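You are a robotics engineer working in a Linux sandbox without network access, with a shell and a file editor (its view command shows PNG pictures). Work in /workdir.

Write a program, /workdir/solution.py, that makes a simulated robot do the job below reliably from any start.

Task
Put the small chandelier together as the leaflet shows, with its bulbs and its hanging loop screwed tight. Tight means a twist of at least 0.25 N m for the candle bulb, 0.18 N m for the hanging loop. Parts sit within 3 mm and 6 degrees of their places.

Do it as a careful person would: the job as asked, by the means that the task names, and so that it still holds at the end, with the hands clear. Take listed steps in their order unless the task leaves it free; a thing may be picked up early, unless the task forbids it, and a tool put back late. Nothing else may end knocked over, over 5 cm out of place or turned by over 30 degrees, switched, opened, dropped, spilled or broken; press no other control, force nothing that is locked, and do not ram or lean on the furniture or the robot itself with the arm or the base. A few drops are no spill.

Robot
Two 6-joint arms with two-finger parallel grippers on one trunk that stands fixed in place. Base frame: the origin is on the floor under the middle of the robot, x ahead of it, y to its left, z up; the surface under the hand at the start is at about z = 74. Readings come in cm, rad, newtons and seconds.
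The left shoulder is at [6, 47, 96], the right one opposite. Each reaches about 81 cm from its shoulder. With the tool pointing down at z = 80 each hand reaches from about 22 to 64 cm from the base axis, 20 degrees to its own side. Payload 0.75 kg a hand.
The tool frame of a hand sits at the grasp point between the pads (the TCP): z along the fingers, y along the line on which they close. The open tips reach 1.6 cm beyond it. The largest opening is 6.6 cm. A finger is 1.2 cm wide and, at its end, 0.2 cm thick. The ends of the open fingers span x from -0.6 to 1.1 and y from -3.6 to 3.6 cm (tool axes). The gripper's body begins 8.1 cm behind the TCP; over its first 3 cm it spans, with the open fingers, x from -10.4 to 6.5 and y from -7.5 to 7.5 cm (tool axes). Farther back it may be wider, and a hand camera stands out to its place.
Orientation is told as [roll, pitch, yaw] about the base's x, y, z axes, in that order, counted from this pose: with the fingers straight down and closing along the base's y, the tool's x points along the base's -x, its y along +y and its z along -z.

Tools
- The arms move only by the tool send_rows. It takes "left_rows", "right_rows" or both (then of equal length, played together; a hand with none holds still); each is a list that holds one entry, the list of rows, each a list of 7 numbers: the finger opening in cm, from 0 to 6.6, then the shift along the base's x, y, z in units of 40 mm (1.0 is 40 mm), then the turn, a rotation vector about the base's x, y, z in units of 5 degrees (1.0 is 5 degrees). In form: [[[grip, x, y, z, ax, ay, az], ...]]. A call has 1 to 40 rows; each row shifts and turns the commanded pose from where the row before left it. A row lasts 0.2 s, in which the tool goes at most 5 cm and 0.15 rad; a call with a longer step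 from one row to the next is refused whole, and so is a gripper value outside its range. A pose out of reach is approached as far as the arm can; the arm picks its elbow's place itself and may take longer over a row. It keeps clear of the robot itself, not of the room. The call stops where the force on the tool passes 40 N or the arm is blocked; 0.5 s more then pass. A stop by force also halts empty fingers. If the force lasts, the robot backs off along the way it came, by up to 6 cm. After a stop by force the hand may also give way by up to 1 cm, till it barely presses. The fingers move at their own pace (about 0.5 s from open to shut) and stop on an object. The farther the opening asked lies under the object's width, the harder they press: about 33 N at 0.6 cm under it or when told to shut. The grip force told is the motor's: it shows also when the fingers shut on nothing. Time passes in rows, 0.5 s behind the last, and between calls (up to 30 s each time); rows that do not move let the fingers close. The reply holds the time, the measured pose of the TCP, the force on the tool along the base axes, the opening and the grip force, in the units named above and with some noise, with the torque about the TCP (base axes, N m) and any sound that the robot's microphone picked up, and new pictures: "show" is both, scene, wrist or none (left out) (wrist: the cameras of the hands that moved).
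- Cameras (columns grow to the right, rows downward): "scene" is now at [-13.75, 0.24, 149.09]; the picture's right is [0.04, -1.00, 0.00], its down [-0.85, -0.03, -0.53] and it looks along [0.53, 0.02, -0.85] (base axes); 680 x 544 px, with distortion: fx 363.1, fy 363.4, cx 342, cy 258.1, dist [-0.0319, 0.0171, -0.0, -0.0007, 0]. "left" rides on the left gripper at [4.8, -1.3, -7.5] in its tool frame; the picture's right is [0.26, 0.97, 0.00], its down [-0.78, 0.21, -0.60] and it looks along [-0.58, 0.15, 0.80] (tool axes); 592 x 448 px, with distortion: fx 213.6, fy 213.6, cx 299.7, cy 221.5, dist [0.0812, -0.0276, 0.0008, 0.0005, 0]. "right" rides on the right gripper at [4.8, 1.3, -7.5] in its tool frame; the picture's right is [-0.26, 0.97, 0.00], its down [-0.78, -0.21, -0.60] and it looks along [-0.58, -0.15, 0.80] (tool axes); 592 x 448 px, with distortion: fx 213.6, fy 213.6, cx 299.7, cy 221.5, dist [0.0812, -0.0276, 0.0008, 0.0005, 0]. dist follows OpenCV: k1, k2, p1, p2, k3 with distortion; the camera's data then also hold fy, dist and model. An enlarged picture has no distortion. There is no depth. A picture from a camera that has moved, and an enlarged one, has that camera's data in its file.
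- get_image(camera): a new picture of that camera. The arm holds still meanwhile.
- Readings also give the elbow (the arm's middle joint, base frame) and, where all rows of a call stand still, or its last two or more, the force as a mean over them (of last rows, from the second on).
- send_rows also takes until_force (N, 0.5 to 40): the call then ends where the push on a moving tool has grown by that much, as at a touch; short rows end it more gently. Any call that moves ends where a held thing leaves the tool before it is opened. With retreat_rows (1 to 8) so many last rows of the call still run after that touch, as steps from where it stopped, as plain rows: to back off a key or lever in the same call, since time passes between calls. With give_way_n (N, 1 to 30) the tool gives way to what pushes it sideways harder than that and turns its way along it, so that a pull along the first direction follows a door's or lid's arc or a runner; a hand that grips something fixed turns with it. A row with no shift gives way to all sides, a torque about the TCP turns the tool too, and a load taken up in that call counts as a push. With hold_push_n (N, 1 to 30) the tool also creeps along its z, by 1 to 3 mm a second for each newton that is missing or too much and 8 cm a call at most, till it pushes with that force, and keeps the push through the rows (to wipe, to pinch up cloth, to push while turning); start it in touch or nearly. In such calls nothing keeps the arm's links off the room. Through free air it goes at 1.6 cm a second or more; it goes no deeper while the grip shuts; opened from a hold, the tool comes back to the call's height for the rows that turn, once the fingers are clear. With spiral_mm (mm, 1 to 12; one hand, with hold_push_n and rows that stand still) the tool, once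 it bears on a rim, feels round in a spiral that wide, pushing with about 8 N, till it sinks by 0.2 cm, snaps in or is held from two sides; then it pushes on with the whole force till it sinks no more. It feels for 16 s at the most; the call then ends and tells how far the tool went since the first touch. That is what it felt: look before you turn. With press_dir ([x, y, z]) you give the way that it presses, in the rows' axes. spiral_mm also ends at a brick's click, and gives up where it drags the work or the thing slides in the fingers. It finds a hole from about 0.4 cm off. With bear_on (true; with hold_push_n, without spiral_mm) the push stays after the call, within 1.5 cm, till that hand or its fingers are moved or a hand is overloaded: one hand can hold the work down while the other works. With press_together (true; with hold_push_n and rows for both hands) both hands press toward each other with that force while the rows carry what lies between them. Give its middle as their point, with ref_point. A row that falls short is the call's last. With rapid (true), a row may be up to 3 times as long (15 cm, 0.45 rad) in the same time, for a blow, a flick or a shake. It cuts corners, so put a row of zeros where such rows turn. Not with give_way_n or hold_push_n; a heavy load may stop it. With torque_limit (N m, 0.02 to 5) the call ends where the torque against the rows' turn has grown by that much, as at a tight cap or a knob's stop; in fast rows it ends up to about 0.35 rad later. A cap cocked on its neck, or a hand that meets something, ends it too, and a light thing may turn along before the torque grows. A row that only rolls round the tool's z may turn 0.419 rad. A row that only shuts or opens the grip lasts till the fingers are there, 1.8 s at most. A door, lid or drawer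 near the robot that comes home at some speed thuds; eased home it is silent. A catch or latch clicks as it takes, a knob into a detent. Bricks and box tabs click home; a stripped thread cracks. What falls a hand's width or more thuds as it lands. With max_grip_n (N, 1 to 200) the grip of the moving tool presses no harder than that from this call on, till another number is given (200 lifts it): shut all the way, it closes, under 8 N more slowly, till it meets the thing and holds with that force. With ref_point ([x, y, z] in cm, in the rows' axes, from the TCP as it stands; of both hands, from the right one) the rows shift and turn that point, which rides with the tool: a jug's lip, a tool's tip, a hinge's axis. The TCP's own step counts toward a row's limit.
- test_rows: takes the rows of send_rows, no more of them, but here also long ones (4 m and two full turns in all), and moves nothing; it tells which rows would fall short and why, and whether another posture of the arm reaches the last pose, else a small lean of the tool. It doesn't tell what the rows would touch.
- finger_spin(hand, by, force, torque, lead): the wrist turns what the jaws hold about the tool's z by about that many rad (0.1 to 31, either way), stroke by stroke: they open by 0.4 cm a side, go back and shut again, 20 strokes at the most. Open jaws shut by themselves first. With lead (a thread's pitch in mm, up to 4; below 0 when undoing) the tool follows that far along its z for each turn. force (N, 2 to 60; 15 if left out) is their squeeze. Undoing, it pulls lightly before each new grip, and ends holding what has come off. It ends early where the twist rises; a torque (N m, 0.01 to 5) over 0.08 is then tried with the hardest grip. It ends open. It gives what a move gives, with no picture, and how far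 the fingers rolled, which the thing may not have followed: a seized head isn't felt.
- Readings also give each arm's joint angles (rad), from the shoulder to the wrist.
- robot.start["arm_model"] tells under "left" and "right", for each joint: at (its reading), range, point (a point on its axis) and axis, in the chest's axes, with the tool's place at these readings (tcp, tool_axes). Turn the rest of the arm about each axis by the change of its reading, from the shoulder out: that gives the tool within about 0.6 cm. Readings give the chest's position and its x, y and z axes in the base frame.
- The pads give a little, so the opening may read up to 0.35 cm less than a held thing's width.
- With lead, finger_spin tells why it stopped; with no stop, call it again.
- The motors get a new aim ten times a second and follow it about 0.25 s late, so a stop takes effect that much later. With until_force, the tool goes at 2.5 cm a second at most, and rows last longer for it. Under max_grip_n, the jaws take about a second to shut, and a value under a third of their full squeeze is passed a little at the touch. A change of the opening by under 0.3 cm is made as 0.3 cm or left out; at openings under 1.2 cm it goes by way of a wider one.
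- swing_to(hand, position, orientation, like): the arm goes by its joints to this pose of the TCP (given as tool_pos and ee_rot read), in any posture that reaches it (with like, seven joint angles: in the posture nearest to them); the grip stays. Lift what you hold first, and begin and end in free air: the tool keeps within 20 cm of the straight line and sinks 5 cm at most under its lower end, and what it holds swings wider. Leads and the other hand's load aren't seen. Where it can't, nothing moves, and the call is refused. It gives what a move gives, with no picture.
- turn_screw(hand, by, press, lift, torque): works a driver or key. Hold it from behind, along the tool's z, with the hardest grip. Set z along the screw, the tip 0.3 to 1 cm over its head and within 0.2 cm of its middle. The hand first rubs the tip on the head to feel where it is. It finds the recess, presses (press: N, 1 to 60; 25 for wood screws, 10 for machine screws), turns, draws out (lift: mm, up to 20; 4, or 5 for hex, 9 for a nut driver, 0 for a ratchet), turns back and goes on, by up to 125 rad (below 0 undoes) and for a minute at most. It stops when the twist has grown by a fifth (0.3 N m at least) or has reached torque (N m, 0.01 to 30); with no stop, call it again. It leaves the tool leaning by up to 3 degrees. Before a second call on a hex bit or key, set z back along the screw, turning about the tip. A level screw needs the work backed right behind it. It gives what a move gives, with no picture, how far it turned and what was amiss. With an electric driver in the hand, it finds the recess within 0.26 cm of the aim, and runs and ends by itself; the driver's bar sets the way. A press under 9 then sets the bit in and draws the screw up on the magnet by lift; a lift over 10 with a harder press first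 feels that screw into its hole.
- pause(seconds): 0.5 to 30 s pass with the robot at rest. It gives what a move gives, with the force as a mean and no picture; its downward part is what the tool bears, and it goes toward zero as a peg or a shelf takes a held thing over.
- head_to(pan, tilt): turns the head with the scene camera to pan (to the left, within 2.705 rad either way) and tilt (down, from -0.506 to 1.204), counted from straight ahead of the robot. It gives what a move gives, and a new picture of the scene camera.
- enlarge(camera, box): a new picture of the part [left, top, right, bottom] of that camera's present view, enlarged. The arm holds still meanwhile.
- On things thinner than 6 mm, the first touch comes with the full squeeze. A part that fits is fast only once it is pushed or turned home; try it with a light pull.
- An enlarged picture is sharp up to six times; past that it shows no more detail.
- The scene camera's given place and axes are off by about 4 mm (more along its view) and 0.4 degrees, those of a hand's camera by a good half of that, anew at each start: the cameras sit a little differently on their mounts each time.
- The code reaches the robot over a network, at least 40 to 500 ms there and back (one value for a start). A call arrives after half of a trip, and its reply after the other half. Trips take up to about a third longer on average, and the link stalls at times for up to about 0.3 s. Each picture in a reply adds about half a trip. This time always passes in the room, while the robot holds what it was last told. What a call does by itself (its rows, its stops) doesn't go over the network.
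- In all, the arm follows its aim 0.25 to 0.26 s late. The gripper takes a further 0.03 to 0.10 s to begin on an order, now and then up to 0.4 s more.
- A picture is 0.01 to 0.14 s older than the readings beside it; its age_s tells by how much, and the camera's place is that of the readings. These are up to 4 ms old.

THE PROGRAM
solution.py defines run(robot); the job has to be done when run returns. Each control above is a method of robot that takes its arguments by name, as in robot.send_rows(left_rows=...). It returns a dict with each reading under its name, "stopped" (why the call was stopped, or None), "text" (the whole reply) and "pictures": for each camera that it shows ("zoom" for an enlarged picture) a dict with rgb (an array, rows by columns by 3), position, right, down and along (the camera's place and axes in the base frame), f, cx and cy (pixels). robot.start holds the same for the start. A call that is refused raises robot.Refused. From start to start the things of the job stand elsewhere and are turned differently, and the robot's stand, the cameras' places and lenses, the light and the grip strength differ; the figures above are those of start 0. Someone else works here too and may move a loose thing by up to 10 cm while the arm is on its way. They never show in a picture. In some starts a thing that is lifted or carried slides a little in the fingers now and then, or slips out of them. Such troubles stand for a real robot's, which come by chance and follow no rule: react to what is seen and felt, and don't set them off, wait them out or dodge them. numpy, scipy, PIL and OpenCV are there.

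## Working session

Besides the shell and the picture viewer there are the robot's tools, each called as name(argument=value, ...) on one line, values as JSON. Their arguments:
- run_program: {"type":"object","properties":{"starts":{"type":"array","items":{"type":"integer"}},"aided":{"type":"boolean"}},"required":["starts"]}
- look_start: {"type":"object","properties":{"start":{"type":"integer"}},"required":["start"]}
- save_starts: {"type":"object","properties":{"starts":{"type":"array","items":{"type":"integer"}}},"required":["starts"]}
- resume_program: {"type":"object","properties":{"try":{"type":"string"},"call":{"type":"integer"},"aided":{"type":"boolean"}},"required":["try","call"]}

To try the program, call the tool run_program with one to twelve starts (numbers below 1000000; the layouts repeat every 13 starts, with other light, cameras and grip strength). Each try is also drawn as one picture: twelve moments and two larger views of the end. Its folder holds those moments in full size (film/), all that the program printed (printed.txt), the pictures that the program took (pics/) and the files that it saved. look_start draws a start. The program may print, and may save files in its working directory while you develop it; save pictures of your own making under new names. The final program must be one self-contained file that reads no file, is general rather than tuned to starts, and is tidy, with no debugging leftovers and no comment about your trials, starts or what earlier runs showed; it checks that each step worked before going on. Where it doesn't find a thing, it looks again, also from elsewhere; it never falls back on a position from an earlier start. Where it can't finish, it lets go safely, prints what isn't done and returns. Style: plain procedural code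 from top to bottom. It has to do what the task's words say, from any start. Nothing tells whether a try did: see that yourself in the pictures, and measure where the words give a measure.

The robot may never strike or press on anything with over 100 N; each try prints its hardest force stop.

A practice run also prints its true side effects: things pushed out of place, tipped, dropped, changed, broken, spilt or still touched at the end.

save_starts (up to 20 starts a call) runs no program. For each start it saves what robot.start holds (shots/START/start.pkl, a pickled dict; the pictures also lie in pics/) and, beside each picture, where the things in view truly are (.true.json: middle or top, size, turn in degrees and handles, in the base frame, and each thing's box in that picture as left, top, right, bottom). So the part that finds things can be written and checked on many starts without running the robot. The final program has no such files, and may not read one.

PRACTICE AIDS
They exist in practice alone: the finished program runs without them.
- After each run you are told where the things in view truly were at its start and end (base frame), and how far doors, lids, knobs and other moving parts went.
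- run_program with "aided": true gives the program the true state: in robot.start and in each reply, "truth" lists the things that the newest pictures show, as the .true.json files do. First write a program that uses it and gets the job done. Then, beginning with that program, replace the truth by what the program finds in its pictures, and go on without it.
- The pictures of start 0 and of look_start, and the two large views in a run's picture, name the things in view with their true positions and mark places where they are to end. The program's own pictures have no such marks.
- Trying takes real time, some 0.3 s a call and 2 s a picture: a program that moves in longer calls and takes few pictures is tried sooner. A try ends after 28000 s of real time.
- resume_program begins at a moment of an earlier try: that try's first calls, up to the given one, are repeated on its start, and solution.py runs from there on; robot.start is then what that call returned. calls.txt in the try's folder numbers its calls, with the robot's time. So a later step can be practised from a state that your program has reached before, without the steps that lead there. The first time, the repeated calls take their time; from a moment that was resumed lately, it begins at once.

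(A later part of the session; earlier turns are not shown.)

```bash
cd /workdir && cat src/a_base.py src/b_shapes.py src/c_edges.py
```

```text
from functools import partial

import cv2
import numpy as np
from scipy.optimize import least_squares
from scipy.sparse.csgraph import dijkstra
from scipy.spatial import ConvexHull, cKDTree
from scipy.spatial.transform import Rotation

TABLE = 74.0
HANDS = ("left", "right")
SIDE = {"left": 1.0, "right": -1.0}
OTHER = {"left": "right", "right": "left"}
UP = np.array([0.0, 0.0, 1.0])
DOWN = np.diag([-1.0, 1.0, -1.0])
DEG = np.pi / 180

STATE = {}
ARM = {}
THINGS = []


class Trouble(Exception):
    """A step did not work out."""


# ---------------------------------------------------------------- poses

def rx(a):
    c, s = np.cos(a), np.sin(a)
    return np.array([[1.0, 0, 0], [0, c, -s], [0, s, c]])


def ry(a):
    c, s = np.cos(a), np.sin(a)
    return np.array([[c, 0, s], [0, 1.0, 0], [-s, 0, c]])


def rz(a):
    c, s = np.cos(a), np.sin(a)
    return np.array([[c, -s, 0], [s, c, 0], [0, 0, 1.0]])


def turn(vector):
    return cv2.Rodrigues(np.array(vector, float))[0]


def turn_vector(R):
    return Rotation.from_matrix(R).as_rotvec()


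def pose(p=(0, 0, 0), R=None):
    T = np.eye(4)
    T[:3, 3] = p
    if R is not None:
        T[:3, :3] = R
    return T


def inverse(T):
    return pose(-T[:3, 3] @ T[:3, :3], T[:3, :3].T)


def apply(T, points):
    return np.asarray(points, float) @ T[:3, :3].T + T[:3, 3]


def shifted(T, by):
    return pose(T[:3, 3] + by, T[:3, :3])


def nudge(d):
    return pose(d[:3], turn(d[3:]))


def gap(A, B):
    """The shift and turn, in A's axes, that lead from pose A to pose B."""
    D = inverse(A) @ B
    return np.r_[D[:3, 3], turn_vector(D[:3, :3])]


def norm(v):
    return np.linalg.norm(v, axis=-1)


def unit(v):
    return v / np.maximum(norm(v), 1e-9)[..., None]


def wrap(a):
    return (a + np.pi) % (2 * np.pi) - np.pi


def heading(v):
    return np.arctan2(v[1], v[0])


# ---------------------------------------------------------------- shapes of the parts (cm)

def lathe(profile, colour, T=None, drawn=True):
    """A turned solid; its (radius, height) outline runs counterclockwise."""
    a = np.array(profile, float)
    b = np.roll(a, -1, 0)
    normal = unit(np.c_[b[:, 1] - a[:, 1], a[:, 0] - b[:, 0]])
    middle = np.array([0, 0, (a[:, 1].min() + a[:, 1].max()) / 2])
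    return dict(a=a, b=b, normal=normal, T=pose() if T is None else T, colour=colour, drawn=drawn,
                middle=middle, radius=np.hypot(a[:, 0], a[:, 1] - middle[2]).max())


def convex(corners, colour, T=None, drawn=True):
    """A convex solid with flat faces."""
    corners = np.array(corners, float)
    hull = ConvexHull(corners)
    edges = []
    for i, neighbours in enumerate(hull.neighbors):
        for j in neighbours[neighbours > i]:
            if hull.equations[i, :3] @ hull.equations[j, :3] < 0.9999:
                ends = np.intersect1d(hull.simplices[i], hull.simplices[j])
                edges.append([*corners[ends], hull.equations[i, :3], hull.equations[j, :3]])
    middle = (corners.min(0) + corners.max(0)) / 2
    return dict(planes=np.unique(hull.equations.round(6), axis=0), edges=np.array(edges), corners=corners,
                T=pose() if T is None else T, colour=colour, drawn=drawn,
                middle=middle, radius=norm(corners - middle).max())


def box(xs, ys, zs, colour, T=None, drawn=True):
    return convex([(x, y, z) for x in xs for y in ys for z in zs], colour, T, drawn)


def tube(inner, outer, low, high, colour, T=None, drawn=True):
    return lathe([(inner, low), (outer, low), (outer, high), (inner, high)], colour, T, drawn)


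ARM_LENGTH, SEAT, SOCKET_TOP, ROD_TOP = 11.78, 4.56, 8.0, 15.8
ARMS = [pose(R=rz(k * 120 * DEG)) for k in range(3)]
SOCKETS = [A @ pose((ARM_LENGTH, 0, 0)) for A in ARMS]
RING = np.arange(16) * np.pi / 8
SHAPES = {
    "frame": [lathe([(0, 0), (2.95, 0), (3.21, .11), (3.32, .37), (3.32, 4.13), (3.21, 4.39), (2.95, SEAT), (0, SEAT)], "black"),
              lathe([(0, 4.2), (.391, 4.2), (.391, 15.65), (.294, ROD_TOP), (0, ROD_TOP)], "metal")]
    + [box((2.8, ARM_LENGTH), (-.563, .563), (1.28, 3.27), "black", A) for A in ARMS]
    + [box((-1.03, 1.03), (-1.03, 1.03), (0, 4.35), "black", S) for S in SOCKETS]
    + [tube(0, 1.68, 4.25, SEAT, "black", S) for S in SOCKETS]
    + [tube(.624, .957, SEAT, SOCKET_TOP, "white", S) for S in SOCKETS],
    "sleeve": [tube(.44, 1.391, 0, 8, "metal")],
    "collar": [lathe([(.442, 0), (2.384, 0), (2.384, 1.19), (1.3, 1.8), (.442, 2)], "black")],
    "loop": [lathe([(.427, 0), (1.187, 0), (1.187, 1.7), (1.15, 1.78), (1.07, 1.82), (0, 1.82), (0, 1.4), (.427, 1.4)], "black"),
             lathe(np.c_[1.397 + .322 * np.cos(RING), .322 * np.sin(RING)], "black", pose((0, 0, 3.31), rx(np.pi / 2)))],
    "cup": [lathe([(1, 0), (2.3, 0), (2.79, .31), (2.79, 1.64), (2.59, 1.64), (2.59, .26), (1, .26)], "black")],
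    "bulb": [lathe([(0, 0), (.4, 0), (.554, .2), (.554, 1.32), (0, 1.32)], "metal"),
             lathe([(0, 1.32), (.848, 1.32), (1.065, 2.54), (1.645, 3.7), (1.645, 4.97), (.907, 6.94), (.25, 7.88), (0, 8)], "white")],
    "shade": [lathe([(2.01, 0), (2.33, 0), (2.41, 1.65), (2.825, 4.07), (3.01, 9.8), (2.68, 9.8), (2.5, 4.07), (2.09, 1.65)], "white")],
    "block": [box((-9, 9), (-2.39, 2.39), (0, 2.14), "wood")]
    + [tube(0, .69, 2, 2.141, "brown", pose((x, 0, 0))) for x in (-6, 0, 6)],
    "leaflet": [convex([(x, y, z) for x, z in ((0, 0), (0, .5), (13.4, 26.5), (14.4, 26), (1, 0)) for y in (-21, 21)], "white")],
}
COUNTS = {"leaflet": 1, "frame": 1, "block": 1, "shade": 3, "collar": 1, "cup": 3, "bulb": 3, "loop": 1, "sleeve": 1}


def rest(height, tilt, roll=0.0):
    return pose((0, 0, TABLE + height), ry(tilt * DEG) @ rz(roll * DEG))


RESTS = {kind: [rest(0, 0)] for kind in SHAPES}
RESTS["bulb"] = [rest(.47, 73.9), rest(1.66, 90.3)]
RESTS["loop"] = [rest(1.61, 106, 90)]
TUMBLED = {"cup": [rest(1.64, 180), rest(2.78, 90)], "collar": [rest(2, 180), rest(2.23, 151)], "sleeve": [rest(1.39, 90)],
           "shade": [rest(2.68, 88.2), rest(9.8, 180)], "loop": [rest(0, 0)], "bulb": [rest(3.28, 110.5)]}


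def skin(shape, step):
    """Points spread over a shape's surface, about step cm apart."""
    found = []
    for s in shape:
        if "planes" in s:
            points = [s["corners"]]
            for a, b, c in s["corners"][ConvexHull(s["corners"]).simplices]:
                n = int(max(norm(b - a), norm(c - a), norm(c - b)) / step) + 1
                u, v = np.array([(i, j) for i in range(n + 1) for j in range(n + 1 - i)]).T / n
                points.append(a + np.outer(u, b - a) + np.outer(v, c - a))
        else:
            rings = np.vstack([np.linspace(a, b, int(norm(b - a) / step) + 1, endpoint=False) for a, b in zip(s["a"], s["b"])])
            points = [np.c_[r * np.cos(t), r * np.sin(t), z + 0 * t] for r, z in rings
                      for t in [np.linspace(0, 2 * np.pi, int(2 * np.pi * r / step) + 3, endpoint=False)]]
        found.append(apply(s["T"], np.vstack(points)))
    found = np.vstack(found)
    return found[np.sort(np.unique(np.round(found / (0.7 * step)), axis=0, return_index=True)[1])]


SKINS = {kind: skin(shape, 1.5 if kind == "leaflet" else 0.6) for kind, shape in SHAPES.items()}
MIDDLES = {kind: np.array([0, 0, points[:, 2].max() / 2]) for kind, points in SKINS.items()}
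PERCHES = {kind: [rest(height, tilt, roll) @ pose(-MIDDLES[kind]) for height in (3, 7, 13) for tilt in range(10, 180, 20)
                  for roll in ((0, 90) if kind == "loop" else (0,))] for kind in TUMBLED}

OPEN = 6.6
FINGER_TIP = ([(x, y, 1.6) for x in (-.17, .824) for y in (0, .165)]
              + [(x, y, -3) for x in (-1.79, 1.73) for y in (.45, 2.22)])
FINGER_ROOT = [(x, y, z) for y, z, xs in ((.36, -2.2, (-1.55, 1.62)), (1.95, -2.2, (-1.55, 1.62)), (3.8, -3.6, (-2, 1.9)),
                                          (3.8, -8, (-2.1, 2.1)), (.9, -8, (-2.1, 2.1)), (.55, -4.8, (-2.1, 2.15))) for x in xs]
FINGERS = {side: [convex(np.array(FINGER_TIP) * [1, side, 1], "black"),
                  convex(np.array(FINGER_ROOT) * [1, side, 1], "black", drawn=False)] for side in (1, -1)}
PALM = [convex([(x * a, y * b, z) for x, y in ((3.5, 1.8), (2.2, 7.5)) for a in (1, -1) for b in (1, -1)
                for z in (-8, -10.2)], "black", drawn=False),
        convex([(x, y, z) for x, z in ((-10.2, -9.4), (-6, -11.3), (-11.4, -11.9), (-7.3, -14), (-3, -13), (-3, -11))
                for y in (-2.4, 2.4)], "black", drawn=False),
        convex([(3.7 * np.cos(a), 3.7 * np.sin(a), z) for a in RING[::2] for z in (-10, -22)], "black", drawn=False)]
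LENS = {hand: box((4, 6.5), (-.2 * SIDE[hand], -2.7 * SIDE[hand]), (-9.2, -6.8), "black", drawn=False) for hand in HANDS}
FOREARM_SHAPE = box((-3, 3), (-5.5, 5.5), (-2, 30), "black", drawn=False)


# ---------------------------------------------------------------- what a camera should see

def lathe_edges(s, eye, step):
    """Points, tangents and outward directions on the outline and the creases of a turned solid."""
    a, b, n = s["a"], s["b"], s["normal"]
    far, side = np.hypot(eye[0], eye[1]) + 1e-9, heading(eye)
    found = []
    for i, (r, z) in enumerate(a):
        m = n[i - 1]
        if r > 0.05:
            count = int(np.clip(2 * np.pi * r / step, 8, 120))
            t = (np.arange(count) + 0.37 * i) * 2 * np.pi / count
            sight = np.c_[far * np.cos(t) - r, np.full(count, eye[2] - z)]
            before, after = sight @ m > 0, sight @ n[i] > 0
            bulging = m[0] * n[i, 1] - m[1] * n[i, 0] > 0
            t = side + t[((before != after) & bulging) | (before & after & (m @ n[i] < 0.6))]
            c, sn, out = np.cos(t), np.sin(t), unit(m + n[i])
            found.append(np.c_[r * c, r * sn, z + 0 * t, -sn, c, 0 * t, out[0] * c, out[0] * sn, out[1] + 0 * t])
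        if abs(n[i, 0]) > 1e-6 and max(r, b[i, 0]) > 0.05:
            k = (n[i, 0] * r - n[i, 1] * (eye[2] - z)) / (n[i, 0] * far)
            count = int(min(norm(b[i] - a[i]) / step + 0.5, 40))
            if abs(k) < 1 and count:
                p = a[i] + np.outer((np.arange(count) + 0.5) / count, b[i] - a[i])
                for t in (side + np.arccos(k), side - np.arccos(k)):
                    plane = np.array([[np.cos(t), np.sin(t), 0], [0, 0, 1]])
                    rest = np.r_[unit(b[i] - a[i]) @ plane, n[i] @ plane]
                    found.append(np.c_[p @ plane, np.tile(rest, (count, 1))])
    return found


def convex_edges(s, eye, step):
    found = []
    for a, b, m, n in s["edges"]:
        before, after = (eye - a) @ m > 0, (eye - a) @ n > 0
        count = int(min(norm(b - a) / step + 0.5, 40))
        if count and (before != after or (before and m @ n < 0.6 and s["colour"] != "black")):
            p = a + np.outer((np.arange(count) + 0.5) / count, b - a)
            found.append(np.c_[p, np.tile(np.r_[unit(b - a), unit(m + n)], (count, 1))])
    return found


def first_hit(s, eye, rays):
    """For rays from the eye, in the solid's axes: the multiple of each ray at which it meets the solid."""
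    with np.errstate(all="ignore"):
        if "planes" in s:
            slope = rays @ s["planes"][:, :3].T + 1e-12
            t = -(s["planes"][:, :3] @ eye + s["planes"][:, 3]) / slope
            enter = np.where(slope < 0, t, -np.inf).max(1)
            leave = np.where(slope > 0, t, np.inf).min(1)
            return np.where((enter < leave) & (enter > 0), enter, np.inf)
        a, b, (nr, nz) = s["a"], s["b"], s["normal"].T
        level, climb = nr * a[:, 0] + nz * (a[:, 1] - eye[2]), -rays[:, 2:] * nz
        dd, de, ee = (rays[:, :2] ** 2).sum(1)[:, None], (rays[:, :2] @ eye[:2])[:, None], eye[:2] @ eye[:2]
        A, B, C = nr ** 2 * dd - climb ** 2, nr ** 2 * de - level * climb, nr ** 2 * ee - level ** 2
        root = np.sqrt(np.where(np.abs(nr) < 1e-6, 0, B * B - A * C))
        best = np.full(len(rays), np.inf)
        for t in ((-B - root) / A, (-B + root) / A):
            r, z = np.sqrt(dd * t * t + 2 * de * t + ee) - a[:, 0], eye[2] + t * rays[:, 2:] - a[:, 1]
            along = z * nr - r * nz
            on = (t > 0) & (np.abs(r * nr + z * nz) < 1e-3) & (along >= 0) & (along <= norm(b - a))
            best = np.minimum(best, np.where(on, t, np.inf).min(1))
        return best


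def cast(solids, eye, rays):
    """The nearest hit of each ray among placed solids, and which solid it is (-1 for none)."""
    best, which = np.full(len(rays), np.inf), np.full(len(rays), -1)
    ways = unit(rays)
    for k, (s, T) in enumerate(solids):
        to = apply(T, s["middle"]) - eye
        near = np.flatnonzero(to @ to - np.maximum(ways @ to, 0) ** 2 < s["radius"] ** 2)
        if len(near):
            t = first_hit(s, (eye - T[:3, 3]) @ T[:3, :3], rays[near] @ T[:3, :3])
            closer = t < best[near]
            best[near[closer]], which[near[closer]] = t[closer], k
    return best, which


def node(T, spread=None, parent=None, shape=(), **more):
    """Something with a pose in its parent's axes; spread is its uncertainty along and about its own axes."""
    return dict(T=T, spread=spread, parent=parent, shape=shape, **more)


def where(n):
    return n["T"] if n["parent"] is None else where(n["parent"]) @ n["T"]


def lineage(n):
    return [] if n is None else [n] + lineage(n["parent"])


def among(n, nodes):
    return any(n is m for m in nodes)


def solids_of(nodes):
    return [(s, T @ s["T"]) for n in nodes for T in [where(n)] for s in n["shape"]]


def spread(shift, angle, R=None):
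    """An uncertainty (cm, degrees) as a matrix root; with R it is meant along the base's axes."""
    S = np.diag(np.r_[np.ones(3) * shift, np.ones(3) * angle * DEG])
    return S if R is None else np.kron(np.eye(2), R[:3, :3].T) @ S


def project(view, points):
    p = apply(inverse(where(view["eye"])), points)
    return p[..., :2] / np.maximum(p[..., 2:], 1e-3) * view["f"] + view["c"]


def sight_lines(view, pixels):
    E = where(view["eye"])
    return E[:3, 3], np.c_[(pixels - view["c"]) / view["f"], np.ones(len(pixels))] @ E[:3, :3].T


def inside(view, pixels, margin=3):
    return ((pixels > margin) & (pixels < view["size"] - 1 - margin)).all(-1)


def in_sight(view, middle, radius):
    p = apply(inverse(where(view["eye"])), middle)
    low, high = -view["c"] / view["f"], (view["size"] - view["c"]) / view["f"]
    return np.all(p[:2] - low * p[2] > -radius * np.hypot(1, low)) and np.all(p[:2] - high * p[2] < radius * np.hypot(1, high))


def expected_edges(view, thing, solids, spacing=5.0):
    """Points and tangents, in the thing's axes, of its edges that are neither hidden nor black on black."""
    eye, W = where(view["eye"])[:3, 3], where(thing)
    found, black = [np.zeros((0, 9))], []
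    for s in thing["shape"]:
        T = W @ s["T"]
        if s["drawn"] and in_sight(view, apply(T, s["middle"]), s["radius"]):
            local = (eye - T[:3, 3]) @ T[:3, :3]
            step = spacing * norm(local - s["middle"]) / view["f"]
            for e in (convex_edges if "planes" in s else lathe_edges)(s, local, step):
                found.append((e.reshape(-1, 3) @ T[:3, :3].T).reshape(-1, 9) + np.r_[T[:3, 3], np.zeros(6)])
                black += [s["colour"] == "black"] * len(e)
    e = np.vstack(found)
    shown = inside(view, project(view, e[:, :3]))
    e, black = e[shown], np.array(black, bool)[shown]
    if not len(e):
        return e[:, :3], e[:, 3:6]
    solids = solids + solids_of(view.get("own", []))
    depth, behind = cast(solids, eye, e[:, :3] + 0.03 * e[:, 6:] - eye)
    e = e[(depth > 1) & ~(black & np.array([s["colour"] == "black" for s, _ in solids] + [False])[behind])]
    return apply(inverse(W), e[:, :3]), e[:, 3:6] @ W[:3, :3]


def edge_pixels(view, thing, points, tangents):
    W = where(thing)
    u = project(view, apply(W, points))
    along = unit(project(view, apply(W, points + 0.01 * tangents)) - u)
    return u, np.c_[-along[:, 1], along[:, 0]]


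def pixel_slopes(view, thing, points, free):
    """How the pixels of the thing's points move with each free node's pose, in units of its spread."""
    E, X = where(view["eye"]), apply(where(thing), points)
    p = apply(inverse(E), X)
    g = (E[:3, :2].T - (p[:, :2] / p[:, 2:])[:, :, None] * E[:3, 2]) * (view["f"] / p[:, 2])[:, None, None]
    J = np.zeros((len(X), 2, 6 * len(free)))
    for k, n in enumerate(free):
        sign = among(n, lineage(thing)) - among(n, lineage(view["eye"]))
        if sign:
            N = where(n)
            lever = np.cross((X - N[:3, 3])[:, None], g)
            J[:, :, 6 * k:6 * k + 6] = sign * np.concatenate([g @ N[:3, :3], lever @ N[:3, :3]], 2) @ n["spread"]
    return J


# ---------------------------------------------------------------- fitting shapes to pictures

def make_view(picture, eye):
    rgb, f, c = np.asarray(picture["rgb"], np.uint8), picture["f"], np.array([picture["cx"], picture["cy"]])
    if picture.get("dist") is not None:
        K = np.array([[f, 0, c[0]], [0, picture.get("fy", f), c[1]], [0, 0, 1]])
        plain = np.array([[f, 0, c[0]], [0, f, c[1]], [0, 0, 1]])
        maps = cv2.initUndistortRectifyMap(K, np.array(picture["dist"], float), None, plain, rgb.shape[1::-1], cv2.CV_32F)
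        filled = cv2.remap(np.ones(rgb.shape[:2], np.uint8), *maps, cv2.INTER_NEAREST)
        cut = next((k for k in range(1, 60) if filled[k:-k, k:-k].all()), 60)
        rgb = cv2.remap(rgb, *maps, cv2.INTER_CUBIC, borderMode=cv2.BORDER_REPLICATE)[cut:-cut, cut:-cut]
        c = c - cut
    r, g, b = np.moveaxis(np.sqrt(rgb.astype(np.float32) + 25) * 24, 2, 0)
    tones = np.dstack([(r + g + b) / 3, 1.3 * (b - (r + g) / 2), r - g])
    return dict(rgb=rgb, tones=cv2.GaussianBlur(tones, (0, 0), 0.8), f=f, c=c, size=np.array(rgb.shape[1::-1]),
                eye=eye, fields={})


def edge_field(view, scale):
    """Edge directions at a scale in pixels, as complex numbers of twice their angle and of size up to 1."""
    if scale not in view["fields"]:
        shrink = max(1, scale // 2)
        small = cv2.resize(view["tones"], None, fx=1 / shrink, fy=1 / shrink, interpolation=cv2.INTER_AREA)
        small = cv2.GaussianBlur(small, (0, 0), 0.7)
        gx, gy = cv2.Scharr(small, -1, 1, 0) / 32, cv2.Scharr(small, -1, 0, 1) / 32
        xx, xy, yy = (gx * gx).sum(2), (gx * gy).sum(2), (gy * gy).sum(2)
        field = np.dstack([xx - yy, 2 * xy]) / (xx + yy + 25)[..., None]
        field = cv2.GaussianBlur(field, (0, 0), 0.6 * scale / shrink)
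        view["fields"][scale] = (np.pad(field[..., 0] + 1j * field[..., 1], 1), shrink)
    return view["fields"][scale]


def edge_match(view, scale, pixels, normals):
    field, shrink = edge_field(view, scale)
    x = np.clip((pixels[..., 0] + 0.5) / shrink + 1, 0, field.shape[1] - 1).astype(int)
    y = np.clip((pixels[..., 1] + 0.5) / shrink + 1, 0, field.shape[0] - 1).astype(int)
    return (field[y, x] * ((normals[:, 0] - 1j * normals[:, 1]) ** 2).astype(np.complex64)).real


def search(moving, views, things, hiding, samples=2500):
    """Move one node, within its spread, to where the things' edges match the pictures best."""
    rng = np.random.default_rng(0)
    solids, sets = solids_of(hiding), []
    for view in views:
        for thing in things:
            if among(moving, lineage(thing)) != among(moving, lineage(view["eye"])):
                points, tangents = expected_edges(view, thing, solids)
                if len(points):
                    sets.append((view, thing, points, tangents))
    if not sets:
        return
    skip = 1 + sum(len(s[2]) for s in sets) // 350
    sets = [(v, *edge_pixels(v, t, p[::skip], d[::skip]), pixel_slopes(v, t, p[::skip], [moving])) for v, t, p, d in sets]
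    slopes = np.vstack([s[3].reshape(-1, 6) for s in sets])
    power, axes = np.linalg.eigh(2 * slopes.T @ slopes / len(slopes))
    reach = np.sqrt(np.maximum(power, 1e-9))
    tries = rng.normal(size=(samples, 6)) * 1.2
    scale = int(2 ** np.clip(np.round(np.log2(reach[-1] / 4 + 1e-9)), 1, 4))
    for scale in (scale, scale, max(scale // 2, 2), max(scale // 4, 2), max(scale // 8, 1)):
        score = sum(edge_match(v, scale, u + (tries @ J.reshape(-1, 6).T).reshape(len(tries), -1, 2), n).sum(1)
                    for v, u, n, J in sets) * 2 / len(slopes) - 0.002 * (tries ** 2).sum(1)
        best = tries[np.argsort(-score)[:25]]
        scatter = rng.normal(size=(samples // 2, 6)) * np.minimum(0.6, scale / reach) @ axes.T
        tries = np.vstack([best, best[rng.integers(0, 25, len(scatter))] + scatter])
    moving["T"] = moving["T"] @ nudge(moving["spread"] @ best[0])


def edge_candidates(view, pixels, normals, reach):
    """Offsets and strengths of the three best edges that cross each normal within reach pixels."""
    steps = np.arange(-reach - 2, reach + 3, dtype=float)
    line = 0
    for aside in (-1.5, 0, 1.5):
        at = (pixels + aside * normals[:, ::-1] * [1, -1])[:, None] + steps[:, None] * normals[:, None]
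        line = line + cv2.remap(view["tones"], at.astype(np.float32), None, cv2.INTER_LINEAR,
                                borderMode=cv2.BORDER_REPLICATE) / 3
    slope = norm(line[:, 2:] - line[:, :-2]) / 2
    a, b, c = slope[:, :-2], slope[:, 1:-1], slope[:, 2:]
    peak = np.where((b >= a) & (b > c) & (b > 2.0) & (b > 0.25 * slope.max(1, keepdims=True)), b, 0)
    offset = steps[2:-2] + 0.5 * (a - c) / np.minimum(a - 2 * b + c, -1e-6)
    order = np.argsort(-peak, 1)[:, :3]
    peak = np.take_along_axis(peak, order, 1)
    return np.where(peak > 0, np.take_along_axis(offset, order, 1), 1e3), peak


def fit(free, views, things, hiding, priors=None, reaches=(6, 3, 2)):
    """Refine the free nodes' poses so that the things' edges fall on those in the pictures.

    Notes on each thing how many edge points were in sight and which share of them was found.
    Returns the remaining covariance of the poses.
    """
    priors = priors or [n["T"] for n in free]
    size = 6 * len(free)
    H = np.eye(size)
    for reach in reaches:
        solids, sets = solids_of(hiding), []
        for view in views:
            for thing in things:
                points, tangents = expected_edges(view, thing, solids)
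                if len(points) > 3:
                    u, n = edge_pixels(view, thing, points, tangents)
                    depth = np.median(norm(apply(where(thing), points) - where(view["eye"])[:3, 3]))
                    blur = max(1.0, 0.02 * view["f"] / depth)
                    offset, peak = edge_candidates(view, u, n, int(np.ceil(reach * blur)))
                    sets.append((view, thing, points, n, (u * n).sum(1)[:, None] + offset, peak, blur))
        for width in (reach, 0.7 * reach, 0.5 * reach, 0.4 * reach):
            H = np.eye(size)
            pull = np.concatenate([np.zeros(0)] + [np.linalg.solve(n["spread"], gap(n["T"], P)) for n, P in zip(free, priors)])
            for thing in things:
                thing["sighted"], thing["found"] = 0, 0
            for view, thing, points, n, marks, peak, blur in sets:
                miss = (marks - (project(view, apply(where(thing), points)) * n).sum(1)[:, None]) / blur
                trust = peak / (peak + 6) / (1 + (miss / width) ** 2) ** 2
                pick = trust.argmax(1)[:, None]
                miss, trust = np.take_along_axis(miss, pick, 1)[:, 0], np.take_along_axis(trust, pick, 1)[:, 0]
                J = np.einsum("ni,nik->nk", n, pixel_slopes(view, thing, points, free)) / blur
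                weight = trust * 2 / (1 + len(points) / 80)
                H += J.T @ (J * weight[:, None])
                pull += J.T @ (weight * miss)
                thing["sighted"] += len(points)
                thing["found"] += int((np.abs(miss) < 1.2).sum())
            for n, d in zip(free, np.linalg.solve(H, pull).reshape(-1, 6)):
                n["T"] = n["T"] @ nudge(n["spread"] @ d)
    root = np.zeros((size, size))
    for k, n in enumerate(free):
        root[6 * k:6 * k + 6, 6 * k:6 * k + 6] = n["spread"]
    return root @ np.linalg.solve(H, root.T)
```

```bash
cd /workdir && cat src/d_arm.py src/e_find.py src/f_look.py
```

```text
# ---------------------------------------------------------------- the arms

UPPER_ARM, FOREARM, HAND_LENGTH, ARM_BEND = 30.585, 30.0, 19.98, 0.19595
JOINT_LOW = np.array([-2.2, -1.5, 0.48, -2.7, 0.14, -2.9])
JOINT_HIGH = np.array([2.2, 1.24, 2.6, 2.7, 2.1, 2.9])
PARKED = {hand: pose((26, 49 * SIDE[hand], 104), DOWN) for hand in HANDS}
LEVERS = np.array([55, 55, 35, 18, 20, 9])
LINK_WEIGHTS = np.array([0.088, 0.069, 0.074])
SAG = np.array([0, 3, 3, 9, 8, 0]) / 1000
FRICTION = np.array([2.7, 2, 4, 2.7, 3.3, 3.5]) / 1000
LOAD_FRICTION = np.array([0, 1.9, 1.3, 0, 0, 0]) / 1000


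def shoulder(hand):
    return np.array([6.0, 47.0 * SIDE[hand], 96.0])


def chain(hand, q):
    """The tool's pose at joint angles q, and each joint's place and axis."""
    S, A = shoulder(hand), rz(q[0])
    E = S + UPPER_ARM * (A @ ry(q[1] + ARM_BEND))[:, 2]
    B = A @ ry(q[1] + q[2])
    W = E + FOREARM * B[:, 2]
    C = B @ rz(q[3])
    R = C @ ry(q[4]) @ rz(q[5])
    axes = np.array([UP, A[:, 1], A[:, 1], B[:, 2], C[:, 1], R[:, 2]])
    return pose(W + HAND_LENGTH * R[:, 2], R), np.array([S, S, E, W, W, W]), axes


def joints_for(hand, T):
    """Joint angles for a pose of the tool, with the elbow up and the wrist bent forward."""
    W = T[:3, 3] - HAND_LENGTH * T[:3, 2] - shoulder(hand)
    bend = np.arccos(np.clip((W @ W - UPPER_ARM ** 2 - FOREARM ** 2) / (2 * UPPER_ARM * FOREARM), -1, 1))
    lift = np.arctan2(np.hypot(W[0], W[1]), W[2]) - np.arctan2(FOREARM * np.sin(bend), UPPER_ARM + FOREARM * np.cos(bend))
    M = (rz(heading(W)) @ ry(lift + bend)).T @ T[:3, :3]
    return np.array([heading(W), lift - ARM_BEND, bend + ARM_BEND,
                     np.arctan2(M[1, 2], M[0, 2]), np.arccos(np.clip(M[2, 2], -1, 1)), np.arctan2(M[2, 1], -M[2, 0])])


def read_pose(reply, hand):
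    return pose(reply[hand + "_tool_pos"], Rotation.from_euler("xyz", reply[hand + "_ee_rot"]).as_matrix() @ DOWN)


def corrected_base(hand, error):
    return pose(shoulder(hand)) @ nudge(error[6:12]) @ pose(-shoulder(hand))


def pose_at(arm, q):
    """Where the tool truly is when the joints read q."""
    T = corrected_base(arm["hand"], arm["error"]) @ chain(arm["hand"], q + arm["error"][:6])[0]
    return pose(T[:3, 3] + arm["drift"][:3], turn(arm["drift"][3:]) @ T[:3, :3])


def joints_to(arm, T):
    """The joint readings that truly put the tool at T."""
    T = pose(T[:3, 3] - arm["drift"][:3], turn(-arm["drift"][3:]) @ T[:3, :3])
    return joints_for(arm["hand"], inverse(corrected_base(arm["hand"], arm["error"])) @ T) - arm["error"][:6]


def within_range(q, spare=0.0):
    return bool(np.all(q >= JOINT_LOW + spare) and np.all(q <= JOINT_HIGH - spare))


def arm_shape(hand, q, width):
    fingers = [dict(s, T=pose((0, side * width / 2, 0))) for side in (1, -1) for s in FINGERS[side]]
    elbow = pose((0, 0, -HAND_LENGTH), rz(-q[5]) @ ry(-q[4])) @ pose((0, 0, -FOREARM))
    return fingers + PALM + [LENS[hand], dict(FOREARM_SHAPE, T=elbow)]


def lag_band(arm, q):
    """How far the joints' aim must lie from q to bear their load, and how much farther to turn them."""
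    T, places, axes = chain(arm["hand"], q)
    masses = np.array([(places[1] + places[2]) / 2, (places[2] + places[3]) / 2, apply(T, [-1, 0, -11])])
    load = np.array([np.cross(masses[k:] - places[j], -UP) @ axes[j] @ LINK_WEIGHTS[k:]
                     for j, k in enumerate((0, 0, 1, 2, 2, 2))])
    return arm["lag"] - SAG * load, arm["rub"] * (FRICTION + LOAD_FRICTION * np.abs(load))


def at_ease(arm):
    """The aim with which the hand stays where it is and presses on nothing."""
    return chain(arm["hand"], arm["q"] + lag_band(arm, arm["q"])[0])[0]


def note(reply):
    """Take over the readings of a reply."""
    for hand, arm in ARM.items():
        if hand + "_tool_pos" in reply:
            arm["q"], arm["width"] = joints_for(hand, read_pose(reply, hand)), reply[hand + "_grip_width"]
            arm["T"], arm["shape"] = pose_at(arm, arm["q"]), arm_shape(hand, arm["q"], arm["width"])
            arm["posture"] = [float(angle) for angle in reply[hand + "_joint angles"]]
    return reply


def call(control, **arguments):
    try:
        return note(getattr(STATE["robot"], control)(**arguments))
    except STATE["robot"].Refused as refusal:
        raise Trouble("%s was refused: %s" % (control, refusal)) from None


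def play_rows(arm, rows, aim, **options):
    for first in range(0, len(rows), 40):
        reply = call("send_rows", **{arm["hand"] + "_rows": [rows[first:first + 40]]}, **options)
        if reply["stopped"]:
            break
    arm["aim"], arm["adrift"] = (at_ease(arm), True) if reply["stopped"] else (aim, arm["adrift"])
    return reply


def send(arm, aims, **options):
    """Play rows that lead the arm's aim through the given poses."""
    rows, at = [], arm["aim"]
    for T in aims:
        step = np.r_[(T - at)[:3, 3] / 4, turn_vector(T[:3, :3] @ at[:3, :3].T) / (5 * DEG)]
        parts = int(max(norm(step[:3]) / 1.2, norm(step[3:]) / 1.69)) + 1
        step = np.round(step / parts, 2)
        rows += [[float(arm["grip"]), *step.tolist()]] * parts
        at = pose(at[:3, 3] + 4 * parts * step[:3], turn(5 * DEG * parts * step[3:]) @ at[:3, :3])
    return play_rows(arm, rows, at, **options)


def drive(arm, way, pace=3.5, free=True, **options):
    """Move through joint angles at up to pace cm a row, aiming ahead by what sag and friction take."""
    hand = arm["hand"]
    way = np.array([arm["q"], *way])
    fine = np.vstack([way[:1]] + [np.linspace(a, b, 7)[1:] for a, b in zip(way, way[1:])])
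    poses = [chain(hand, q)[0] for q in fine]
    steps = np.array([gap(A, B) for A, B in zip(poses, poses[1:])])
    clock = np.r_[0, np.cumsum(np.maximum(norm(steps[:, :3]) / pace, norm(steps[:, 3:]) / 0.135) + 1e-9)]
    easing = [0.2, 0.7] if clock[-1] > 2 and pace > 1 else []
    first = max(easing, default=0)
    middle = np.linspace(first, clock[-1] - first, int(np.ceil(clock[-1] - 2 * first)) + 1)[1:]
    ticks = np.r_[easing, middle, [clock[-1] - 0.2, clock[-1]] if easing else []]
    lag, last, sense, aims = joints_for(hand, arm["aim"]) - arm["q"], arm["q"], np.zeros(6), []
    for q in np.array([np.interp(ticks, clock, joint) for joint in fine.T]).T:
        (middle, play), turning = lag_band(arm, q), np.abs(q - last) * LEVERS > 0.04
        sense, last = np.where(turning, np.sign(q - last), sense), np.where(turning, q, last)
        lag = np.where(turning, middle + sense * play, lag)
        aims.append(chain(hand, q + lag)[0])
    reply = send(arm, aims, **options)
    if free and not reply["stopped"]:
        miss = np.clip(way[-1] - arm["q"], -0.015, 0.015)
        arm["lag"] = np.clip(arm["lag"] + 0.3 * miss, -0.05, 0.05)
        arm["rub"] = np.clip(arm["rub"] + 0.15 * sense * miss / play, 0.3, 3)
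    return reply


def swing(arm, T):
    call("swing_to", hand=arm["hand"], position=T[:3, 3].tolist(), like=arm["posture"],
         orientation=Rotation.from_matrix(T[:3, :3] @ DOWN).as_euler("xyz").tolist())
    arm["aim"], arm["adrift"] = T, False


def camera_pose(picture):
    u, _, v = np.linalg.svd(np.array([picture["right"], picture["down"], picture["along"]], float).T)
    return pose(picture["position"], u @ v)


def lens_of(picture):
    return picture["f"], np.array([picture["cx"], picture["cy"]]), np.array(np.shape(picture["rgb"])[1::-1], float)


def wake(robot):
    """Set up the state from the start's readings and take the arms out of the head camera's view."""
    STATE.clear()
    THINGS.clear()
    STATE.update(robot=robot, slots=make_slots(), troubles=0, tried=[])
    for hand in HANDS:
        picture, T = robot.start["pictures"][hand], read_pose(robot.start, hand)
        arm = ARM[hand] = node(T, spread(0.7, 3), hand=hand, aim=T, grip=OPEN, error=np.zeros(18), drift=np.zeros(6),
                               lag=np.zeros(6), rub=np.ones(6), idle=0.05, sightings=[], mount=inverse(T) @ camera_pose(picture))
        arm["eye"] = node(arm["mount"], spread([0.25, 0.25, 0.4], 0.3), arm, name=hand, lens=lens_of(picture))
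    note(robot.start)
    for hand, arm in ARM.items():
        swing(arm, PARKED[hand])
    picture = call("head_to", pan=0.0, tilt=0.9)["pictures"]["scene"]
    STATE["head"] = node(camera_pose(picture), spread([0.4, 0.4, 0.7], 0.5), name="scene", lens=lens_of(picture))


# ---------------------------------------------------------------- finding things on the table

TABLE_AREA = np.array([[20.0, -61.0], [88.0, 61.0]])


def mosaic(pictures, eye):
    """One view made of enlarged pictures from the same camera."""
    f = np.mean([p["f"] for p in pictures])
    spans = np.array([(np.array([[0, 0], np.shape(p["rgb"])[1::-1]]) - [p["cx"], p["cy"]]) * f / p["f"] for p in pictures])
    low = np.array([spans[:, 0, 0].min(), spans[:, 0, 1].max()]) + 2
    size = (np.array([spans[:, 1, 0].max(), spans[:, 1, 1].min()]) - 2 - low).astype(int)
    depth = np.ptp(spans[:, :, :1], axis=1) / 2 - np.abs(np.arange(size[0]) + low[0] - spans[:, :, :1].mean(1))
    weights, rgb = np.clip(depth - depth.max(0) + 60, 0, None), 0
    for p, span, weight in zip(pictures, spans, weights / weights.sum(0)):
        M = np.c_[np.eye(2) * f / p["f"], span[0] - low]
        rgb = rgb + weight[:, None] * cv2.warpAffine(np.asarray(p["rgb"], np.uint8), M, tuple(size.tolist()), flags=cv2.INTER_CUBIC)
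    return make_view(dict(rgb=rgb.round(), f=f, cx=-low[0], cy=-low[1]), eye)


def silhouettes(view, nodes, grow):
    """The mask of the pixels that the nodes cover, grown by so many pixels."""
    mask = np.zeros(view["rgb"].shape[:2], np.uint8)
    back = inverse(where(view["eye"]))
    for s, T in solids_of(nodes):
        points = apply(T, s["corners"] if "planes" in s else [(r * np.cos(t), r * np.sin(t), z) for r, z in s["a"] for t in RING])
        points = points[apply(back, points)[:, 2] > 0.5]
        if len(points) > 2:
            cv2.fillConvexPoly(mask, cv2.convexHull(project(view, points).round().astype(np.int32)), 1)
    return cv2.dilate(mask, np.ones((2 * grow + 1, 2 * grow + 1), np.uint8)) > 0


def colour_maps(view):
    """How much each pixel looks like each material, judged against the table's own colour."""
    if "colours" not in view:
        r, g, b = np.moveaxis(cv2.GaussianBlur(view["rgb"].astype(np.float32), (0, 0), 1.0) + 8, 2, 0)
        features = np.dstack([(r + g) / 2, 2 * b / (r + g), r / g])
        yellow = (features[..., 1] < 0.75) & (features[..., 0] > 0.55 * np.percentile(features[..., 0], 90))
        light, blue, red = np.moveaxis(features / np.median(features[yellow | ~yellow.any()], 0), 2, 0)
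        black = np.clip((0.55 - light) / 0.15, 0, 1)
        pale = np.clip((blue - 1.08) / 0.12, 0, 1)
        view["colours"] = dict(black=black * np.maximum(pale, np.clip((0.35 - light) / 0.1, 0, 1)), white=pale * (1 - black),
                               brown=np.clip((red - 1.03) / 0.05, 0, 1) * np.clip((0.88 - light) / 0.12, 0, 1) * (light > 0.25),
                               metal=np.maximum(pale, np.clip((0.9 - light) / 0.15, 0, 1)))
        top = cv2.morphologyEx(((blue < 1.12) & (light > 0.6)).astype(np.uint8), cv2.MORPH_OPEN, np.ones((9, 9), np.uint8))
        patches = cv2.findContours(top, cv2.RETR_EXTERNAL, cv2.CHAIN_APPROX_SIMPLE)[0]
        if patches:
            cv2.fillConvexPoly(top, cv2.convexHull(max(patches, key=cv2.contourArea)), 2)
        view["colours"] = {colour: values * (top == 2) for colour, values in view["colours"].items()}
    return view["colours"]


def pixel_values(image, pixels):
    x, y = np.moveaxis(np.round(pixels).astype(int), -1, 0)
    within = (x >= 0) & (y >= 0) & (x < image.shape[1]) & (y < image.shape[0])
    return image[y * within, x * within] * within


def probes(kind):
    """A few points well within a kind's outline, by the colour that should show there."""
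    found = {}
    for s in SHAPES[kind]:
        if s["colour"] != "wood":
            points = skin([s], 3.0 if kind == "leaflet" else 0.8)
            found.setdefault(s["colour"], []).append(points + 0.15 * (points.mean(0) - points))
    found = {colour: np.vstack(points) for colour, points in found.items()}
    if kind == "leaflet":
        found["white"] = found["white"][found["white"][:, 2] < 8]
    share = 48 / sum(len(points) for points in found.values())
    return {colour: np.random.default_rng(0).permutation(points)[:int(len(points) * share) + 1] for colour, points in found.items()}


PROBES = {kind: probes(kind) for kind in SHAPES}


def is_round(kind, T):
    return kind in ("sleeve", "collar", "cup", "bulb", "shade") and abs(T[2, 2]) > 0.99


def on_table(kind, T, wide=0.4):
    """A thing that rests on the table, free to slide and turn there."""
    play = spread([wide, wide, 0.02], [0.2, 0.2, 0.1 if is_round(kind, T) else 25 * wide], T)
    return node(T, play, None, SHAPES[kind], kind=kind, level=True)


def aloft(kind, T):
    """A thing that hangs or leans on others, in any pose."""
    return node(T, spread([0.7, 0.7, 1.2], 10, T), None, SHAPES[kind], kind=kind)


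def guesses(view, kind, rests, covered, count):
    """The most likely poses for a kind of thing in the uncovered part of a view, by its colours and then its edges."""
    maps = {colour: np.where(covered, 0.3, colour_maps(view)[colour]) for colour in PROBES[kind]}
    step, turns = {"leaflet": (1.0, np.arange(-15, 16, 3)), "frame": (0.8, np.arange(0, 120, 5)),
                   "block": (0.4, np.arange(0, 180, 4))}.get(kind, (0.4, np.arange(0, 360, 15)))
    spots = np.stack(np.meshgrid(*[np.arange(a, b, step) for a, b in TABLE_AREA.T], 0.0), -1).reshape(-1, 3)
    main = max(PROBES[kind], key=lambda colour: len(PROBES[kind][colour]))
    near = cv2.blur(np.where(covered, 0, maps[main]).astype(np.float32), (15, 15))
    heights = {round(apply(T, PROBES[kind][main].mean(0))[2]) for T in rests}
    spots = spots[np.max([pixel_values(near, project(view, spots + UP * height)) for height in heights], 0) > 0.1]
    if not len(spots):
        return []
    turned = [pose(R=rz(a * DEG)) @ T for T in rests for a in ([0] if is_round(kind, T) else turns)]
    turned = [shifted(T, -apply(T, PROBES[kind][main].mean(0)) * [1, 1, 0]) for T in turned]
    tint = np.array([np.hstack([pixel_values(maps[colour], project(view, spots[:, None] + apply(T, points)))
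                                for colour, points in PROBES[kind].items()]).mean(1) for T in turned])
    likely = tint >= np.maximum(0.5 * tint.max(), np.sort(tint, 1)[:, -min(len(spots), 700), None])
    cells, found = np.round(spots / 10) @ [1, 100, 0], []
    for k, T in enumerate(turned):
        for cell in np.unique(cells[likely[k]]):
            group = np.flatnonzero(likely[k] & (cells == cell))
            middle = spots[group].mean(0)
            thing = on_table(kind, shifted(T, middle))
            points, tangents = expected_edges(view, thing, solids_of([thing]))
            if len(points) > 5:
                pixels = project(view, apply(T, points) + spots[group, None])
                match = edge_match(view, 2 if step < 0.5 else 4, pixels, edge_pixels(view, thing, points, tangents)[1])
                score = tint[k, group] + 2 * np.where(pixel_values(covered, pixels), 0.1, match).mean(1)
                found += [(score[i], shifted(T, spots[group[i]]), spots[group[i]]) for i in np.argsort(-score)[:30]]
    chosen = []
    for _, T, spot in sorted(found, key=lambda entry: -entry[0]):
        if all(norm(spot - other) > 2.5 or T[:3, 2] @ U[:3, 2] < 0.5 or abs(T[2, 2] - U[2, 2]) > 0.1 for U, other in chosen):
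            chosen.append((T, spot))
            if len(chosen) == count:
                break
    return [T for T, _ in chosen]


def likeness(view, thing, others):
    """From 0 to 1: how well the view's colours agree with the thing where it is unhidden, and how much of it is."""
    eye, solids, values, count = where(view["eye"])[:3, 3], solids_of(others), [], 0
    for colour, points in PROBES[thing["kind"]].items():
        points, count = apply(where(thing), points), count + len(points)
        points = points[inside(view, project(view, points)) & (cast(solids, eye, points - eye)[0] > 1)]
        values += list(pixel_values(colour_maps(view)[colour], project(view, points)))
    return (np.mean(values) if values else 0.0), len(values) / count


def find(view, kind, count, known, rests=None, least=0.45):
    """Up to count things of a kind that the view shows besides the known ones, each with at least so much merit."""
    covered, rated, perched = silhouettes(view, known, 1), [], rests is PERCHES.get(kind, ())
    props = cKDTree(np.vstack([apply(where(t), SKINS[t["kind"]]) for t in known if "kind" in t] + [0 * UP]))
    for T in guesses(view, kind, rests or RESTS[kind], covered, 4 * count + (20 if perched else 3)) if count > 0 else []:
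        thing = aloft(kind, T) if perched else on_table(kind, T, 1.0 if kind == "leaflet" else 0.4)
        fit([thing], [view], [thing], known + [thing], reaches=(8, 4, 2))
        if not perched or props.query(apply(thing["T"], SKINS[kind]))[0].min() < 1.0:
            rated.append(thing)
    found = []
    while rated and len(found) < count:
        covered = silhouettes(view, known + found, 0)
        for thing in rated:
            fit([], [view], [thing], known + found + [thing], reaches=(2,))
            fresh = 1 - pixel_values(covered, project(view, apply(thing["T"], np.vstack(list(PROBES[kind].values()))))).mean()
            thing["merit"] = thing["found"] / (thing["sighted"] + 6) * likeness(view, thing, known + found)[0] ** 0.5 * min(1, 4 * fresh)
        rated.sort(key=lambda thing: thing["merit"])
        if rated[-1]["merit"] < (least if kind in TUMBLED else 0.3):
            break
        found.append(rated.pop())
    return found


# ---------------------------------------------------------------- looking, and learning the arms' errors

ERROR_SPREAD = np.r_[[0.035] * 6, [0.8] * 3, [0.013] * 3, 0.25, 0.25, 0.4, [0.005] * 3]
MODEL_NOISE = np.diag(np.r_[[0.06] * 3, [0.002] * 3] ** 2)
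SURVEY_JOINTS = np.array([[.45, -.05, 1.85, 0, 1.3, -.5], [.8, .1, 1.65, .5, .95, .7], [.85, .6, .85, -.1, 1.55, 1.9],
                          [.6, .6, .8, -.35, 1.35, -1.3]])


def things_of(kind):
    return [thing for thing in THINGS if thing["kind"] == kind]


def everything():
    return THINGS + list(ARM.values())


def landmarks():
    return [thing for thing in THINGS if thing["kind"] != "leaflet"]


def middle_of(thing):
    return apply(where(thing), MIDDLES[thing["kind"]])


def enlarged(eye, middle, half):
    """An enlarged picture about a direction, given like its half width as a tangent."""
    f, centre, size = eye["lens"]
    half = size * np.clip(half * f / size[0], 1 / 12, 0.49)
    middle = np.clip(np.array(middle) * f + centre, half, size - half)
    return call("enlarge", camera=eye["name"], box=np.r_[middle - half, middle + half].round(1).tolist())["pictures"]["zoom"]


def close_view(point, radius=9.0):
    """The head's enlarged view of a point; its camera may give a little when it is fitted."""
    head = STATE["head"]
    p = apply(inverse(head["T"]), point)
    return make_view(enlarged(head, p[:2] / p[2], radius / p[2]), node(head["T"], spread(0.1, 0.08)))


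def hand_view(arm):
    return make_view(call("get_image", camera=arm["hand"])["pictures"][arm["hand"]], arm["eye"])


def overview():
    return mosaic([enlarged(STATE["head"], (x, 0), 0.36) for x in (-0.5, 0, 0.5)], STATE["head"])


def learn_errors(arm):
    """Fit the arm's joint offsets, stand and camera mount to all poses at which its camera was located."""
    def misses(z):
        trial = dict(hand=arm["hand"], error=z * ERROR_SPREAD, drift=np.zeros(6))
        mount = arm["mount"] @ nudge(trial["error"][12:])
        return np.concatenate([z / 2] + [weight @ gap(seen, mount if q is None else pose_at(trial, q) @ mount) / 2
                                         for q, seen, weight in arm["sightings"]])

    solved = least_squares(misses, arm["error"] / ERROR_SPREAD, loss="soft_l1", max_nfev=12)
    arm["error"], arm["drift"] = solved.x * ERROR_SPREAD, np.zeros(6)
    arm["eye"]["T"], arm["T"] = arm["mount"] @ nudge(arm["error"][12:]), pose_at(arm, arm["q"])


def add_sighting(arm, q, view, things, hiding):
    """Locate the view's camera by the things alone and keep that as evidence on the arm's errors."""
    eye = node(where(view["eye"]), spread(1.0, 3))
    covariance = fit([eye], [dict(view, eye=eye)], things, hiding, reaches=(3, 2))
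    if sum(thing["found"] for thing in things) > max(60, 0.5 * sum(thing["sighted"] for thing in things)):
        arm["sightings"].append((q, eye["T"], np.linalg.inv(np.linalg.cholesky(2 * covariance + MODEL_NOISE))))


def sight_fingers(arm):
    """Locate a hand's camera on its mount by the open fingertips."""
    eye = arm["eye"]
    view = make_view(enlarged(eye, (0, 0), 0.7), eye)
    search(eye, [view], [arm], [arm])
    covariance = fit([eye], [view], [arm], [arm], [arm["mount"]])
    if arm["found"] > 0.5 * arm["sighted"]:
        arm["sightings"].append((None, eye["T"], np.linalg.inv(np.linalg.cholesky(2 * covariance + MODEL_NOISE / 30))))


def family_of(thing):
    return [other for other in THINGS if among(thing, lineage(other))]


def refit(thing, views, starts):
    """Fit a thing, with all that is on it, from each of several poses and keep what the views agree with best."""
    family, rated = family_of(thing), []
    for T in [thing["T"], *starts]:
        for searching in (False, True):
            thing["T"] = T
            if thing.get("level"):
                thing["spread"] = on_table(thing["kind"], T, 0.6)["spread"]
            if searching:
                search(thing, views, family, everything(), 800)
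            fit([thing], views, family, everything(), [T], (4, 2) if searching else (8, 4, 2))
            rated.append((sum(2 * t["found"] - t["sighted"] for t in family) * (1 if len(rated) < 2 else 0.97), thing["T"]))
    thing["T"] = max(rated, key=lambda entry: entry[0])[1]
    if thing.get("level"):
        thing["spread"] = on_table(thing["kind"], thing["T"])["spread"]


def settle_pose(thing, views):
    """Of the ways in which a loose part may lie or lean at its place, keep the one that the views agree with best."""
    kind, middle = thing["kind"], middle_of(thing)
    if not thing.get("level"):
        tips = np.random.default_rng(0).normal(size=(24, 3)) * 0.45
        thing["spread"] = spread(0.8, 12)
        refit(thing, views, [pose(middle, turn(tip) @ thing["T"][:3, :3]) @ pose(-MIDDLES[kind]) for tip in tips])
    elif kind in THREADS and thing["T"][2, 2] < 0.5:
        rests = [pose(R=rz(heading(thing["T"][:3, 2]) + flip)) @ T for T in RESTS[kind] for flip in (0, np.pi)]
        refit(thing, views, [shifted(T, (middle - apply(T, MIDDLES[kind])) * [1, 1, 0]) for T in rests])


def survey():
    """Find all things and calibrate the head's camera and both arms against them."""
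    head = STATE["head"]
    given, head["spread"] = head["T"], spread([0.01, 0.01, 0.6], [0.4, 0.4, 0.01], head["T"])
    views, stands = [overview()], []
    for kind, count in COUNTS.items():
        THINGS.extend(find(views[0], kind, count, everything()))
        if kind in ("shade", "sleeve"):
            fit([head] + landmarks(), views, landmarks(), everything(), [given] + [t["T"] for t in landmarks()])
    for hand, arm in ARM.items():
        for q in SURVEY_JOINTS * [-SIDE[hand], 1, 1, -SIDE[hand], 1, -SIDE[hand]]:
            drive(arm, [q])
            stand = node(arm["T"], spread(0.5, 1.5) if arm["sightings"] else spread(1.0, 3.5), None, arm["shape"], q=arm["q"], arm=arm)
            view = dict(hand_view(arm), eye=node(arm["eye"]["T"], None, stand))
            search(stand, [view], landmarks(), THINGS + [stand], 4000)
            fit([stand], [view], landmarks(), THINGS + [stand], [arm["T"]])
            before = len(arm["sightings"])
            add_sighting(arm, arm["q"], view, landmarks(), THINGS + [stand])
            if len(arm["sightings"]) > before:
                views.append(dict(view, own=[stand]))
                stands.append(stand)
                learn_errors(arm)
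        sight_fingers(arm)
        drive(arm, [joints_for(hand, PARKED[hand])])
    for kind, count in COUNTS.items():
        for view in views[1:]:
            if len(things_of(kind)) < count:
                THINGS.extend(find(view, kind, count - len(things_of(kind)), THINGS + view["own"]))
    for thing in things_of("bulb") + things_of("loop"):
        settle_pose(thing, views)
    free = [head] + stands + landmarks()
    fit(free, views, landmarks(), everything(), [given] + [n["T"] for n in free[1:]], (4, 2, 2))
    fit(things_of("leaflet"), views, things_of("leaflet"), everything())
    for arm in ARM.values():
        arm["sightings"] = [entry for entry in arm["sightings"] if entry[0] is None]
        for stand, view in zip(stands, views[1:]):
            if stand["arm"] is arm:
                add_sighting(arm, stand["q"], view, landmarks(), THINGS + [stand])
        learn_errors(arm)
```

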